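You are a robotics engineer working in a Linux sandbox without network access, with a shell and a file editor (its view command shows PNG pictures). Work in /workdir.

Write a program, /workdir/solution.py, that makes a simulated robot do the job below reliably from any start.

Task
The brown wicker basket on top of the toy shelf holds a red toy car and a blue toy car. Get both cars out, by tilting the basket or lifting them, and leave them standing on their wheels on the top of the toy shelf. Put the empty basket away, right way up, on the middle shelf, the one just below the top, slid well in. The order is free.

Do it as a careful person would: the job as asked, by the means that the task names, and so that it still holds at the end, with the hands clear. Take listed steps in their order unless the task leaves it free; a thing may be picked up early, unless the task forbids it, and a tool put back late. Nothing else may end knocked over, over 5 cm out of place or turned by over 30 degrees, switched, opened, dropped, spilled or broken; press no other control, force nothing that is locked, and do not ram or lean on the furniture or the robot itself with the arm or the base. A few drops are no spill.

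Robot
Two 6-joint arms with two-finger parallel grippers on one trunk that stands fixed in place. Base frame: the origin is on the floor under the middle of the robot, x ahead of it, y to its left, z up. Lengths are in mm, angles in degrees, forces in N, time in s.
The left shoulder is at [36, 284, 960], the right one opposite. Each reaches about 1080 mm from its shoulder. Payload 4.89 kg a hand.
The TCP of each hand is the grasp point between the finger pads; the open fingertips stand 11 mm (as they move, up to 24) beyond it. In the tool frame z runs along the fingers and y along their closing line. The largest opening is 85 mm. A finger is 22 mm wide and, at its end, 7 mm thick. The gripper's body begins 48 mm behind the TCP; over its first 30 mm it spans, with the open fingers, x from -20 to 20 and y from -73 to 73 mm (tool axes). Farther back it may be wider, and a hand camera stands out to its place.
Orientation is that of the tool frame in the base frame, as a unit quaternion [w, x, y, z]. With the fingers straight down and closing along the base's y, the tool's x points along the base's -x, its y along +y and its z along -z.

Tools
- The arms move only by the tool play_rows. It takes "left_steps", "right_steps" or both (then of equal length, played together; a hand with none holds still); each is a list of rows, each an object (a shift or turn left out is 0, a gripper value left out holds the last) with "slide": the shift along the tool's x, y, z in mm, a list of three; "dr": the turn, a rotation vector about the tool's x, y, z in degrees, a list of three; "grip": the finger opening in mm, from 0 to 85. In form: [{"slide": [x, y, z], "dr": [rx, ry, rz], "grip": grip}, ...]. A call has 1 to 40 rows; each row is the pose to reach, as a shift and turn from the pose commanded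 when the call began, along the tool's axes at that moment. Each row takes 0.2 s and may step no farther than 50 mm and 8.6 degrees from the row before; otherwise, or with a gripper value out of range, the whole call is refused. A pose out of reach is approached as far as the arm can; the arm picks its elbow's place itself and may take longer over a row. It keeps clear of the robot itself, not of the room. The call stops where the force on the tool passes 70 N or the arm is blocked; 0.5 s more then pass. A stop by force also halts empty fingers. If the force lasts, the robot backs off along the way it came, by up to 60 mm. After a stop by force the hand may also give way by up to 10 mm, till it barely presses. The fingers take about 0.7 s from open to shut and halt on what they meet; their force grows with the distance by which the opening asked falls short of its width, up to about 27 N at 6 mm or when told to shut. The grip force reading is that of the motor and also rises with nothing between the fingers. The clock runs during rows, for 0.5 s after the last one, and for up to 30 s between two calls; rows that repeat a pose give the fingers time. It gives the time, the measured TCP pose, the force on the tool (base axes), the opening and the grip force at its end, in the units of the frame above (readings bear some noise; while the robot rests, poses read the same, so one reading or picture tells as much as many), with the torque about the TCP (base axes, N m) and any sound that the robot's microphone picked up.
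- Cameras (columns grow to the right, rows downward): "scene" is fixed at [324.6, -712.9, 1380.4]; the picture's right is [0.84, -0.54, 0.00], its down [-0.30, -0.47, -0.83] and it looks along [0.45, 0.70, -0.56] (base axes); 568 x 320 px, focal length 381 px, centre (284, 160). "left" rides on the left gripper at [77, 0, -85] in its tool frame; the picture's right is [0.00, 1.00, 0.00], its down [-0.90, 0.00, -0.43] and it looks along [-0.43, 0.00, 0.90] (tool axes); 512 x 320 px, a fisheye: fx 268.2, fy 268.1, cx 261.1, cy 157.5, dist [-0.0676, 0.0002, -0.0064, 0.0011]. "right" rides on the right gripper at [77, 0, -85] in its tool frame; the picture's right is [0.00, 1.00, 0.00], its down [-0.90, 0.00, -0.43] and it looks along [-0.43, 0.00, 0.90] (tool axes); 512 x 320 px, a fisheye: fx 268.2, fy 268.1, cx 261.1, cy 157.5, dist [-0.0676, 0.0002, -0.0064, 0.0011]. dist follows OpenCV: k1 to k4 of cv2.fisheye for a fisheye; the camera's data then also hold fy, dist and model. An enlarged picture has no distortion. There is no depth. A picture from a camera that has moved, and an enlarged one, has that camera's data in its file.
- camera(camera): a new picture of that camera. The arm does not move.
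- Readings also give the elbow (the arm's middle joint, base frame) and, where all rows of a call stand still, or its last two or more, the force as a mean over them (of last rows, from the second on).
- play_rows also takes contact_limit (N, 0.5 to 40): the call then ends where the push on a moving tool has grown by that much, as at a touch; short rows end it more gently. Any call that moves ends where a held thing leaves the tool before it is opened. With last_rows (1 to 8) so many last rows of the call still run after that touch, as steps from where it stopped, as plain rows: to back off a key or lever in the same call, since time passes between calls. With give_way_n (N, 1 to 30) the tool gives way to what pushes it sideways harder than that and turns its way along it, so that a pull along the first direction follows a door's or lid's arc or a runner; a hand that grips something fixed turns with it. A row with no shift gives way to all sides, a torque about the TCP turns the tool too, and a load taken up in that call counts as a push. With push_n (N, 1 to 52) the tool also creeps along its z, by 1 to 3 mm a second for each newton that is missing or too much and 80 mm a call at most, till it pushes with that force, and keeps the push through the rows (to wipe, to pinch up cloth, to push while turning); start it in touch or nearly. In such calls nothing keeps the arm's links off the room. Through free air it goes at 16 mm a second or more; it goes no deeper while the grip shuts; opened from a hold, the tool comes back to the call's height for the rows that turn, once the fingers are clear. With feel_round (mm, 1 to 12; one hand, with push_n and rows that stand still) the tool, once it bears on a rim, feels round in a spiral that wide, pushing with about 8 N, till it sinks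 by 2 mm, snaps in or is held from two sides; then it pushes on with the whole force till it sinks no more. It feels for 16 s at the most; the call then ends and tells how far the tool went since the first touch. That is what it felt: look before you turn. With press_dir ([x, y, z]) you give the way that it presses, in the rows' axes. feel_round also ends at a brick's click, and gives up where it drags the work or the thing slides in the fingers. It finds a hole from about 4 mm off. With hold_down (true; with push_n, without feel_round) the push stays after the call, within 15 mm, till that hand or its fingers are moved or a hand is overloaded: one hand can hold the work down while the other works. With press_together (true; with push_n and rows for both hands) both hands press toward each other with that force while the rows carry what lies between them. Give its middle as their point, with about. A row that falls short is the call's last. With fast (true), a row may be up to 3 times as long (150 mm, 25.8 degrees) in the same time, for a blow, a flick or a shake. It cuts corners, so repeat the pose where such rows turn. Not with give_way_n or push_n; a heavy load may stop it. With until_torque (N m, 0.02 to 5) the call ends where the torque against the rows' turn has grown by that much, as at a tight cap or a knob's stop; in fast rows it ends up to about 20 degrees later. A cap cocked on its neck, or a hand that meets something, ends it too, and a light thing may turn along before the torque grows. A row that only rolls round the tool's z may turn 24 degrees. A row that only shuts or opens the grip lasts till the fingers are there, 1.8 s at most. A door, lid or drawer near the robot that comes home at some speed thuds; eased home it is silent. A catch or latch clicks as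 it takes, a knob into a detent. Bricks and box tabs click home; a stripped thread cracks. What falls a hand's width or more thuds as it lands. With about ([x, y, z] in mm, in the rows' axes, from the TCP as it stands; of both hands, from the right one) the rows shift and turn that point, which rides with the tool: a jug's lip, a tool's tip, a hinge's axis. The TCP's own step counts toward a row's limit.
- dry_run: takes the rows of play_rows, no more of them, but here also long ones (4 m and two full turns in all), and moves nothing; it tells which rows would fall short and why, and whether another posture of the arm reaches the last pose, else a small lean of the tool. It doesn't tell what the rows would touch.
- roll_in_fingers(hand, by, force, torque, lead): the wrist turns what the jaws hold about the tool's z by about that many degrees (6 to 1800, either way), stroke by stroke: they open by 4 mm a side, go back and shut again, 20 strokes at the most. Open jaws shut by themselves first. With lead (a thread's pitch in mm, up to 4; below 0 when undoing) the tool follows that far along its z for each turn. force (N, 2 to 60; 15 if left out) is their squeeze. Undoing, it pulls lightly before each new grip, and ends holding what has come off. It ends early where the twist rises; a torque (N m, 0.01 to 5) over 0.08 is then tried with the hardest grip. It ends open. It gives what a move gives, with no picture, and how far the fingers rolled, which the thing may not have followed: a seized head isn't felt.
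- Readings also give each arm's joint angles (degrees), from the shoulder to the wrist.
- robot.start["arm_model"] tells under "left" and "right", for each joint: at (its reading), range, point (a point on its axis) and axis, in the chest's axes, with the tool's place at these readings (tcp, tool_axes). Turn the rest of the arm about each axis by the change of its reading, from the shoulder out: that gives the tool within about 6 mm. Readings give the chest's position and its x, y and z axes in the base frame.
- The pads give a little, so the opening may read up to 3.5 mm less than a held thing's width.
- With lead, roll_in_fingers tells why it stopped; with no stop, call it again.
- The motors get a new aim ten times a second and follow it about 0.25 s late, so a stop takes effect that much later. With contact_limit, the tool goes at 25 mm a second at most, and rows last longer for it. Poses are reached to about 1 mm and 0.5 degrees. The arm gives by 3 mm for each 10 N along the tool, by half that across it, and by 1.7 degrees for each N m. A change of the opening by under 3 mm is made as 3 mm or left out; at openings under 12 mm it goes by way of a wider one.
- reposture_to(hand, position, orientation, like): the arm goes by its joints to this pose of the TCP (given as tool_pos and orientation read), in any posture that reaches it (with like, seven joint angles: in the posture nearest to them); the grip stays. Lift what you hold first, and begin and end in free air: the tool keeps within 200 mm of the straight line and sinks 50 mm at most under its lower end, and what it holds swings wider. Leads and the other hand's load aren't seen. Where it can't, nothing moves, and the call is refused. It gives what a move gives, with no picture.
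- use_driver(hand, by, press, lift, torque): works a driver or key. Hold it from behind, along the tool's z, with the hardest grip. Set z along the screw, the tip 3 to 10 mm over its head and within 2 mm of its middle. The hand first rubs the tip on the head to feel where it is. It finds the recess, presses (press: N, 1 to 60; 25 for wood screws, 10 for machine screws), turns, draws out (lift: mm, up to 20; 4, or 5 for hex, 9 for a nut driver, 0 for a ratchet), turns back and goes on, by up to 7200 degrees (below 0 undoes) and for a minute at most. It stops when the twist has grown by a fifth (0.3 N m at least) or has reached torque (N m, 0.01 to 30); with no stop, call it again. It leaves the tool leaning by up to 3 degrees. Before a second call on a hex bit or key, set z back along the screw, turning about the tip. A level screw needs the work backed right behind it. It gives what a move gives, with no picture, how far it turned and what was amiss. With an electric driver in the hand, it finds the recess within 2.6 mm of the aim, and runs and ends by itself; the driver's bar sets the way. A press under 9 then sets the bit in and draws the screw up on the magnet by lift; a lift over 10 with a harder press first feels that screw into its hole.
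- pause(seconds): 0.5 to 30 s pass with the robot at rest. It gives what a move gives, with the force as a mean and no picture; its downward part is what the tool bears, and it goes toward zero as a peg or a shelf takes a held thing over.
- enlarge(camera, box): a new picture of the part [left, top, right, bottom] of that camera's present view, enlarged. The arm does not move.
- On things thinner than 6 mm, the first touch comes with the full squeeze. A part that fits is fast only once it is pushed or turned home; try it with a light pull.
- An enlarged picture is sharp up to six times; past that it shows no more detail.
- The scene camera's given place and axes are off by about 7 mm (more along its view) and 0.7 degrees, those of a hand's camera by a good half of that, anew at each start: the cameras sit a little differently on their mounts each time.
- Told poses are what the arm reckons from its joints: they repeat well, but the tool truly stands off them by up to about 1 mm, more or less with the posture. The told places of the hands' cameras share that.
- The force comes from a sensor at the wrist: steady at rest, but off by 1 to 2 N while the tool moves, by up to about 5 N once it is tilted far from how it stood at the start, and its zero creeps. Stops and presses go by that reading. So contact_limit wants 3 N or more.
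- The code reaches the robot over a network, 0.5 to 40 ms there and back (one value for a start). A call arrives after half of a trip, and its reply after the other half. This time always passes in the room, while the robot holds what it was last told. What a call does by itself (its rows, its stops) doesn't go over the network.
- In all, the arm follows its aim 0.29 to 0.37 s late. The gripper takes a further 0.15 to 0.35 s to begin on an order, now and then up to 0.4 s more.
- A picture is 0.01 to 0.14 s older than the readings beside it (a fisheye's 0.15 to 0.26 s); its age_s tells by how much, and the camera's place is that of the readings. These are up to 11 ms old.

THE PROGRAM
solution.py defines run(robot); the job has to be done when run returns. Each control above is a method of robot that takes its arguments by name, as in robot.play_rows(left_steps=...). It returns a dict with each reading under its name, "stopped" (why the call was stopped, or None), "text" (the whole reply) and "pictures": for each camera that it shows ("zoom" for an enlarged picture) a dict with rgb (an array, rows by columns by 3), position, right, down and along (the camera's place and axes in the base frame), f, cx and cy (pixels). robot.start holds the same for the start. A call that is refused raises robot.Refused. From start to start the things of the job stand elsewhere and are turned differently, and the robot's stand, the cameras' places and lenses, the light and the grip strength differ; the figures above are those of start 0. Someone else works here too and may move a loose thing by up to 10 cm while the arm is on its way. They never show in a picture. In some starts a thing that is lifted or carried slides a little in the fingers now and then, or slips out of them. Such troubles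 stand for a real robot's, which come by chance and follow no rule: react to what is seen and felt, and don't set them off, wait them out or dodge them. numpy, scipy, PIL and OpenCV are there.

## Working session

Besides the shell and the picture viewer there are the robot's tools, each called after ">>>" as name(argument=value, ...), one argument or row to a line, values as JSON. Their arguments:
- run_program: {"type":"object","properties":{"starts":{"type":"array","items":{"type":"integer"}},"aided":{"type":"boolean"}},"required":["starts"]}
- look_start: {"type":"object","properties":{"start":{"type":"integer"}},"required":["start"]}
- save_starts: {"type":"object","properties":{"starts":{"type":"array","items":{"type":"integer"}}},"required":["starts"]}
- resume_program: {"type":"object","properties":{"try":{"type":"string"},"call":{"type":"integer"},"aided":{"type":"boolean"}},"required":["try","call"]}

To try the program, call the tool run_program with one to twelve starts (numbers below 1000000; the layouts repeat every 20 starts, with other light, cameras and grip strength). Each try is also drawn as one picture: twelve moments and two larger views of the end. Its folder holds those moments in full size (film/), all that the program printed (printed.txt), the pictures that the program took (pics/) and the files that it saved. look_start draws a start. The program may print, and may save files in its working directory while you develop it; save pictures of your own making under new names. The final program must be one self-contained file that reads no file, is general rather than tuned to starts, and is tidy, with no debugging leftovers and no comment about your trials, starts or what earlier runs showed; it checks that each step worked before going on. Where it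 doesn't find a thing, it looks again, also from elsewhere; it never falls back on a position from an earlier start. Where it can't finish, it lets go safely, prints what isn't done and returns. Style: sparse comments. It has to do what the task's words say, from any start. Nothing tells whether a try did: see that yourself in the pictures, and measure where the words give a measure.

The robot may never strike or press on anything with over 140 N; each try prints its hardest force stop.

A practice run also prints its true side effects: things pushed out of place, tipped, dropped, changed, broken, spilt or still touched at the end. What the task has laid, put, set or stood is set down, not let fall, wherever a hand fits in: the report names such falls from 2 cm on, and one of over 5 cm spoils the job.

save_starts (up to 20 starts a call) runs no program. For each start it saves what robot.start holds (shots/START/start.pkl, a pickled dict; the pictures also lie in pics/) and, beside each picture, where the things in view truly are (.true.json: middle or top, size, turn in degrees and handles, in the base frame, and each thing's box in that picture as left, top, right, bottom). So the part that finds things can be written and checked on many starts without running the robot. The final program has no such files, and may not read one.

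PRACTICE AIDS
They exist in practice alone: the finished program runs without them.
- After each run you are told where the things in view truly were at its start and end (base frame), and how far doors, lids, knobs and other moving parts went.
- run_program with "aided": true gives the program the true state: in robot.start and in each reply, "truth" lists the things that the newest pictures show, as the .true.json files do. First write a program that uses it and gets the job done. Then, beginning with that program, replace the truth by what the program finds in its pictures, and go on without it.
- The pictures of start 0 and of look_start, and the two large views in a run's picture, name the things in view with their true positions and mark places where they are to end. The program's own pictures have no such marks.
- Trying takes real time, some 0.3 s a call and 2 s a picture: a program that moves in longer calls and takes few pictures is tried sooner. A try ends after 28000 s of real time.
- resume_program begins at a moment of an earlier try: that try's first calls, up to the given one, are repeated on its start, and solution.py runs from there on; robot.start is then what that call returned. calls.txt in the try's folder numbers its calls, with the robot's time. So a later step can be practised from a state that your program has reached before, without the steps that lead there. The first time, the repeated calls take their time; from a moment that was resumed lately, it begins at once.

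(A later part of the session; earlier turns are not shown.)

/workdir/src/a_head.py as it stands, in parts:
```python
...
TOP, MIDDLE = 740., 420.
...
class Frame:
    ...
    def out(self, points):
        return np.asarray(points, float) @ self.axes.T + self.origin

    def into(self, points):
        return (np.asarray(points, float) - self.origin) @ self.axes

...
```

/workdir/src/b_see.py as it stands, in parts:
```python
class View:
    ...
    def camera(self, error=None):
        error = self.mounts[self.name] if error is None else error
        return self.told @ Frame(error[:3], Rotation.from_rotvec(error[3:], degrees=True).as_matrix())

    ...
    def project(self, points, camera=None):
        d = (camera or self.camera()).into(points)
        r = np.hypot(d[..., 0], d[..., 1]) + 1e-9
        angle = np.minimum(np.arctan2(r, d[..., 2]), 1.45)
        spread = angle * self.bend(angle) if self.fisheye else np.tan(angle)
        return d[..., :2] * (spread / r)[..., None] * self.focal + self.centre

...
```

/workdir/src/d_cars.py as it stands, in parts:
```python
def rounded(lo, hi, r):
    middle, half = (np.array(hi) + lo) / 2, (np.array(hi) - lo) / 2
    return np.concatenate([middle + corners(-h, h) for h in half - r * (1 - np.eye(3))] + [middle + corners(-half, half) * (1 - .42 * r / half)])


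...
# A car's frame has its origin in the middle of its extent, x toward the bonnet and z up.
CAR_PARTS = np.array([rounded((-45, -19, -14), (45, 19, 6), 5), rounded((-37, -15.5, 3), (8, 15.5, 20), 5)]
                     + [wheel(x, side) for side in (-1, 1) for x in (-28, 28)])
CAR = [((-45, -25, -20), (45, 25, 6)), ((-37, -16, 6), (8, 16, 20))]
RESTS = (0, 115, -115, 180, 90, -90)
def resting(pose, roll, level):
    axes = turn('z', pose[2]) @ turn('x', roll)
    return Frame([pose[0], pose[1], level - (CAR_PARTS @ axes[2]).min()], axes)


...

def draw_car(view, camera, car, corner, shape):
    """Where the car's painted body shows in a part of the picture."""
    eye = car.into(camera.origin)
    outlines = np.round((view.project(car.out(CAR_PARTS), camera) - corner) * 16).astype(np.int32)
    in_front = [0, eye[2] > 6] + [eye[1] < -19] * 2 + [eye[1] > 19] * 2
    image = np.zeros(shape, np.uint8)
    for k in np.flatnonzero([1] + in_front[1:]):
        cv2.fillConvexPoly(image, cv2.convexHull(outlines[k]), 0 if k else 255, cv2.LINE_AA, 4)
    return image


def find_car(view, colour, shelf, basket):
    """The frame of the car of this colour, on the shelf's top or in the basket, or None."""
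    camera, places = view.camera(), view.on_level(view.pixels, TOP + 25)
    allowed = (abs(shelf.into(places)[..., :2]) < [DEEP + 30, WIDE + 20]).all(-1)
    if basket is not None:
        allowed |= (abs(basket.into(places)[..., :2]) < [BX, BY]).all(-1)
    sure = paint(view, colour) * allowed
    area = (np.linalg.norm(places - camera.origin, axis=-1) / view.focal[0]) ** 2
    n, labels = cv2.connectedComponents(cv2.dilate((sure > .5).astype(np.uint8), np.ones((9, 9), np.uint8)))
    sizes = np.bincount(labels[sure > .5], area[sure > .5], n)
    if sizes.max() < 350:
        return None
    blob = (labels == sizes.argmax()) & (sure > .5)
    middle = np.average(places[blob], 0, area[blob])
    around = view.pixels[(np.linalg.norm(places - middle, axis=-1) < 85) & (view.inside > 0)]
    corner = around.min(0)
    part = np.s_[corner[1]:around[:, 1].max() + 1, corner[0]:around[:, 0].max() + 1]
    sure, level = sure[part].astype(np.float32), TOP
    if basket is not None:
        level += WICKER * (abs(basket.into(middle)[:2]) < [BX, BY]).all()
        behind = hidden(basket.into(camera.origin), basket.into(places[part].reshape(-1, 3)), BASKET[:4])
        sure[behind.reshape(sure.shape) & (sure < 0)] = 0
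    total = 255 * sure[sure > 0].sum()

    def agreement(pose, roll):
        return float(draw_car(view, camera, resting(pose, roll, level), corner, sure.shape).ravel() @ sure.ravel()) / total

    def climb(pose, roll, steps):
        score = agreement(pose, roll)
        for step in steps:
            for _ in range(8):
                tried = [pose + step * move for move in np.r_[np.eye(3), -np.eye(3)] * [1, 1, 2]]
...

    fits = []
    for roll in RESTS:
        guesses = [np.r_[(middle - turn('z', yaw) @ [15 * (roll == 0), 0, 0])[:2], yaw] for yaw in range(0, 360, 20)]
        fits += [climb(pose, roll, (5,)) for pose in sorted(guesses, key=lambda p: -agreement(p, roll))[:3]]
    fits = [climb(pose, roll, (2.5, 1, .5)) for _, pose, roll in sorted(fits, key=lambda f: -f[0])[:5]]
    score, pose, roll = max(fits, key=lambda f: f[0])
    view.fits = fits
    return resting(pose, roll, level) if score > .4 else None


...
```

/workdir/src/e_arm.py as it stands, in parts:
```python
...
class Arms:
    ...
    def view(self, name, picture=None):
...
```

View /workdir/dev/v.png

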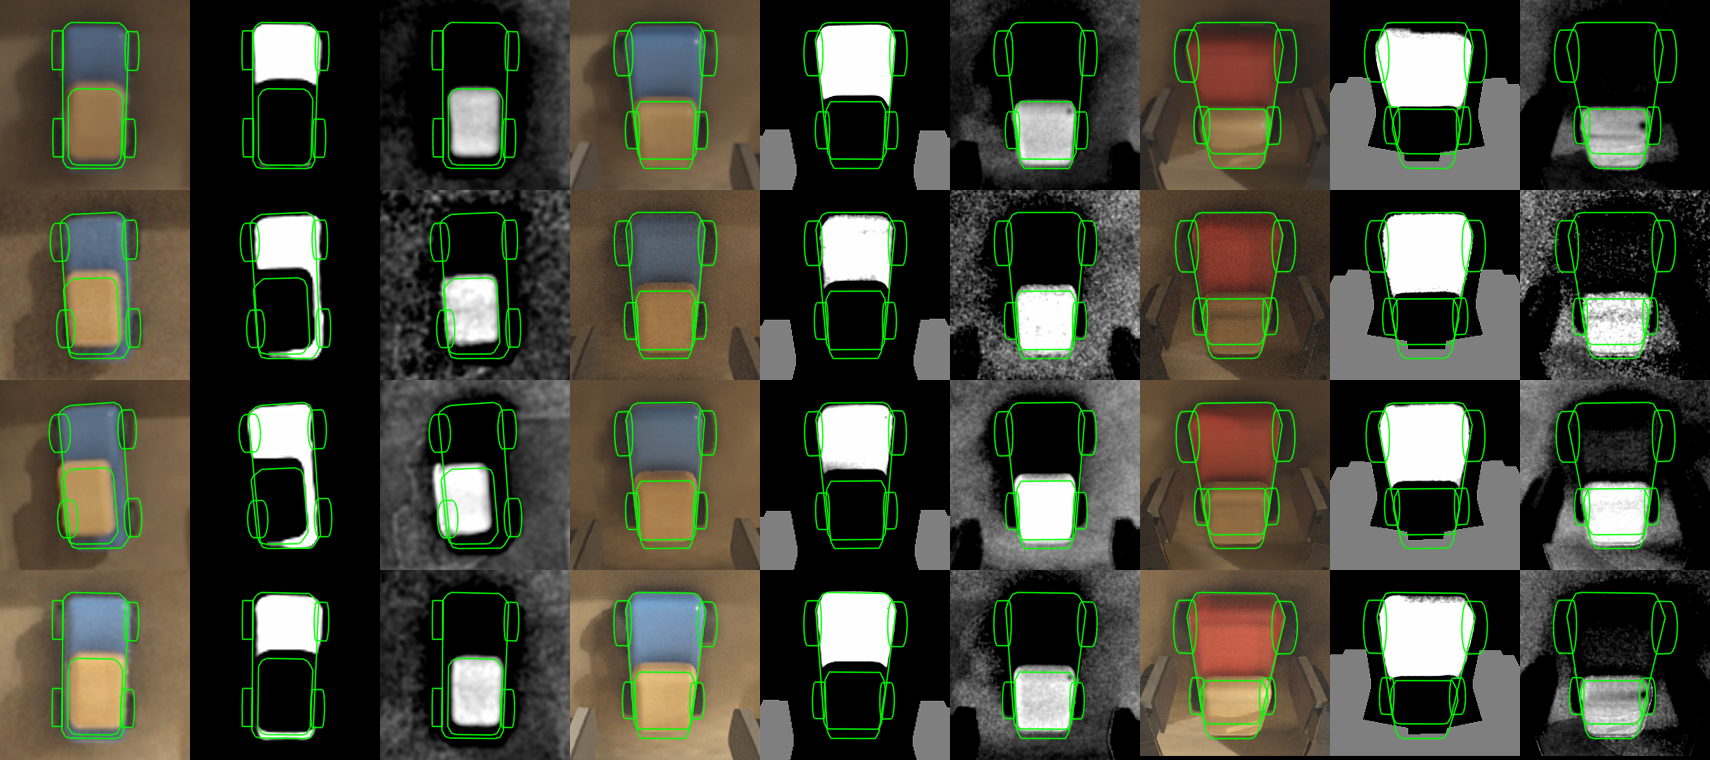

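```bash
cd /workdir; python3 - <<'E'
p='/workdir/src/d_cars.py'; s=open(p).read()
s=s.replace("rounded((-37, -15.5, 3), (8, 15.5, 20), 5)","rounded((-36, -16, 3), (10, 16, 20), 5)").replace("((-37, -16, 6), (8, 16, 20))","((-36, -16, 6), (10, 16, 20))")
i=s.index("def draw_car("); j=s.index("def find_car(")
s=s[:i]+'''def draw_car(view, camera, car, corner, shape):
    """Where the car's painted body, wooden cab and wheels show in a part of the picture, a channel for each."""
    eye = car.into(camera.origin)
    outlines = np.round((view.project(car.out(CAR_PARTS), camera) - corner) * 16).astype(np.int32)
    order = [0, 1 if eye[2] > 6 else -1] + [2 if eye[1] < -19 else -2] * 2 + [2 if eye[1] > 19 else -2] * 2
    image = np.zeros(shape, np.uint8)
    for k in np.argsort(order):
        cv2.fillConvexPoly(image, cv2.convexHull(outlines[k]), np.eye(3)[min(k, 2)].tolist(), cv2.LINE_8, 4)
    return image


'''+s[j:]
s=s.replace('''    sure, level = sure[part].astype(np.float32), TOP
''','''    painted, level = sure[part], TOP
    plain = painted < -.9
    warmth, light = cv2.GaussianBlur(view.colour[..., 1] - view.colour[..., 2], (0, 0), 1.)[part], view.light[part]
    wood = np.minimum((warmth - np.median(warmth[plain]) - .09) / .06, -painted)
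    rubber = np.minimum.reduce([(np.median(light[plain]) - light - .3) / .2, (.27 - warmth) / .08, -painted])
    sure = np.dstack([painted, np.clip(wood, -1, 1), np.clip(rubber, -.3, 1)]) * view.valid[part][..., None]
''')
s=s.replace('''        sure[behind.reshape(sure.shape) & (sure < 0)] = 0
    total = 255 * sure[sure > 0].sum()
''','''        sure[behind.reshape(painted.shape) & (painted < 0)] = 0
    sure = (sure * area[part][..., None] / 3500).astype(np.float32)
''')
s=s.replace("return float(draw_car(view, camera, resting(pose, roll, level), corner, sure.shape).ravel() @ sure.ravel()) / total","return float(draw_car(view, camera, resting(pose, roll, level), corner, sure.shape).ravel() @ sure.ravel())")
s=s.replace("if score > .4 else None","if score > .25 else None")
open(p,'w').write(s)
E
python3 dev/t17.py
```

```text
('over', 'right', 'red') 12 [-1.7  0.8  1.6 75.7 64.3  0.1] [1.3 1.1 1.  4.3 3.1 0. ] max [3.9 3.  3. ] min [68.  59.6]
('over', 'right', 'blue') 12 [-1.2  0.4 -1.  50.3 42.7  0.1] [1.3 1.1 0.9 3.5 5.  0. ] max [3.7 2.2 3. ] min [42.5 31.6]
('over', 'left', 'block') 12 [1.4 9.2 0.  0.  0.  0. ] [2.3 1.6 0.  0.  0.  0. ] max [ 3.5 11.6  0. ] min [0. 0.]
('over', 'left', 'red') 12 [-1.7  1.1 -1.8 68.  49.3  0.1] [ 1.2  1.2  1.9 13.3 12.2  0. ] max [4.6 3.1 4. ] min [43.8 31.1]
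('over', 'left', 'blue') 12 [-0.8  1.  -5.6 47.7 37.1  0.1] [1.2 1.6 2.3 6.5 7.6 0. ] max [ 3.7  4.8 11. ] min [32.  17.8]
('hover', 'right', 'red') 36 [-1.8  0.5  1.4 74.2 63.9  0.1] [1.1 1.4 1.  4.9 4.9 0. ] max [4.1 4.6 3. ] min [57.6 53.1]
('hover', 'right', 'blue') 36 [-1.6 -0.4 -1.  62.  52.6  0.1] [1.2 1.2 1.5 4.5 7.4 0. ] max [4.  3.4 4. ] min [52.3 43.3]
('near', 'right', 'red') 24 [-1.3  0.7  1.4 71.6 63.4  0.2] [1.  1.1 1.3 8.8 8.  0. ] max [3.2 4.4 3. ] min [49.1 46.8]
('near', 'right', 'blue') 24 [-0.8 -0.4 -1.5 65.5 57.6  0.2] [1.2 1.1 1.6 4.6 5.2 0. ] max [2.9 3.2 5. ] min [53.9 47.6]
('deep', 'right', 'red') 12 [-0.4  0.1  0.  67.7 56.9  0.2] [1.  0.8 0.  3.8 4.  0. ] max [1.8 2.2 0. ] min [58.8 48.1]
('deep', 'right', 'blue') 12 [ 1.3 -1.5 -4.5 38.9 33.1  0.2] [0.8 1.6 0.8 4.3 3.1 0. ] max [2.7 4.5 5. ] min [33.7 29.2]
('over2', 'right', 'red') 12 [-4.4  1.4  0.6 74.3 64.3  0.1] [0.9 1.  0.5 6.6 4.6 0. ] max [6.3 3.3 1. ] min [58.4 53.6]
('over2', 'right', 'blue') 12 [-3.6  0.4 -1.9 48.5 43.6  0.1] [1.3 1.2 0.6 6.2 4.5 0. ] max [6.1 2.2 3. ] min [37.6 35.8]
('bhover', 'right', 'red') 7 [-3.   1.4  3.7 56.8 39.6  0.1] [1.6 2.1 0.9 6.8 5.  0. ] max [4.6 4.2 5. ] min [47.3 33.7]
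('bhover', 'right', 'blue') 11 [-2.7  1.6  1.2 54.  51.   0.1] [2.2 1.9 0.7 4.7 3.3 0. ] max [7.4 4.4 2. ] min [45.7 45.4]
('bhover', 'left', 'block') 10 [-37.  -21.2   0.    0.    0.    0. ] [4.8 3.5 0.  0.  0.  0. ] max [44.4 25.3  0. ] min [0. 0.]
('bhover', 'left', 'red') 12 [-1.1 -0.6 -1.3 70.1 54.1  0.1] [1.  1.  1.2 5.3 5.  0. ] max [2.2 2.6 3. ] min [58.6 43.2]
('bhover', 'left', 'blue') 10 [-1.1  0.1 -4.3 48.3 40.7  0.1] [1.9 1.9 1.4 8.  4.7 0. ] max [5.6 3.6 6. ] min [36.2 32.6]
('bdeep', 'right', 'red') 0
('bdeep', 'right', 'blue') 6 [-0.8  2.4  1.8 42.9 42.9  0.2] [1.5 1.1 0.7 7.  7.  0. ] max [3.6 4.2 3. ] min [33.5 33.5]
('bdeep', 'left', 'block') 10 [-53.6 -40.9   0.    0.    0.    0. ] [12.8 13.7  0.   0.   0.   0. ] max [70.1 59.2  0. ] min [0. 0.]
('bdeep', 'left', 'red') 0
('bdeep', 'left', 'blue') 4 [-0.3  3.1 -7.  32.7 18.6  0.1] [4.5 2.1 2.5 4.3 5.5 0. ] max [ 7.3  5.6 11. ] min [26.6 10.1]
```

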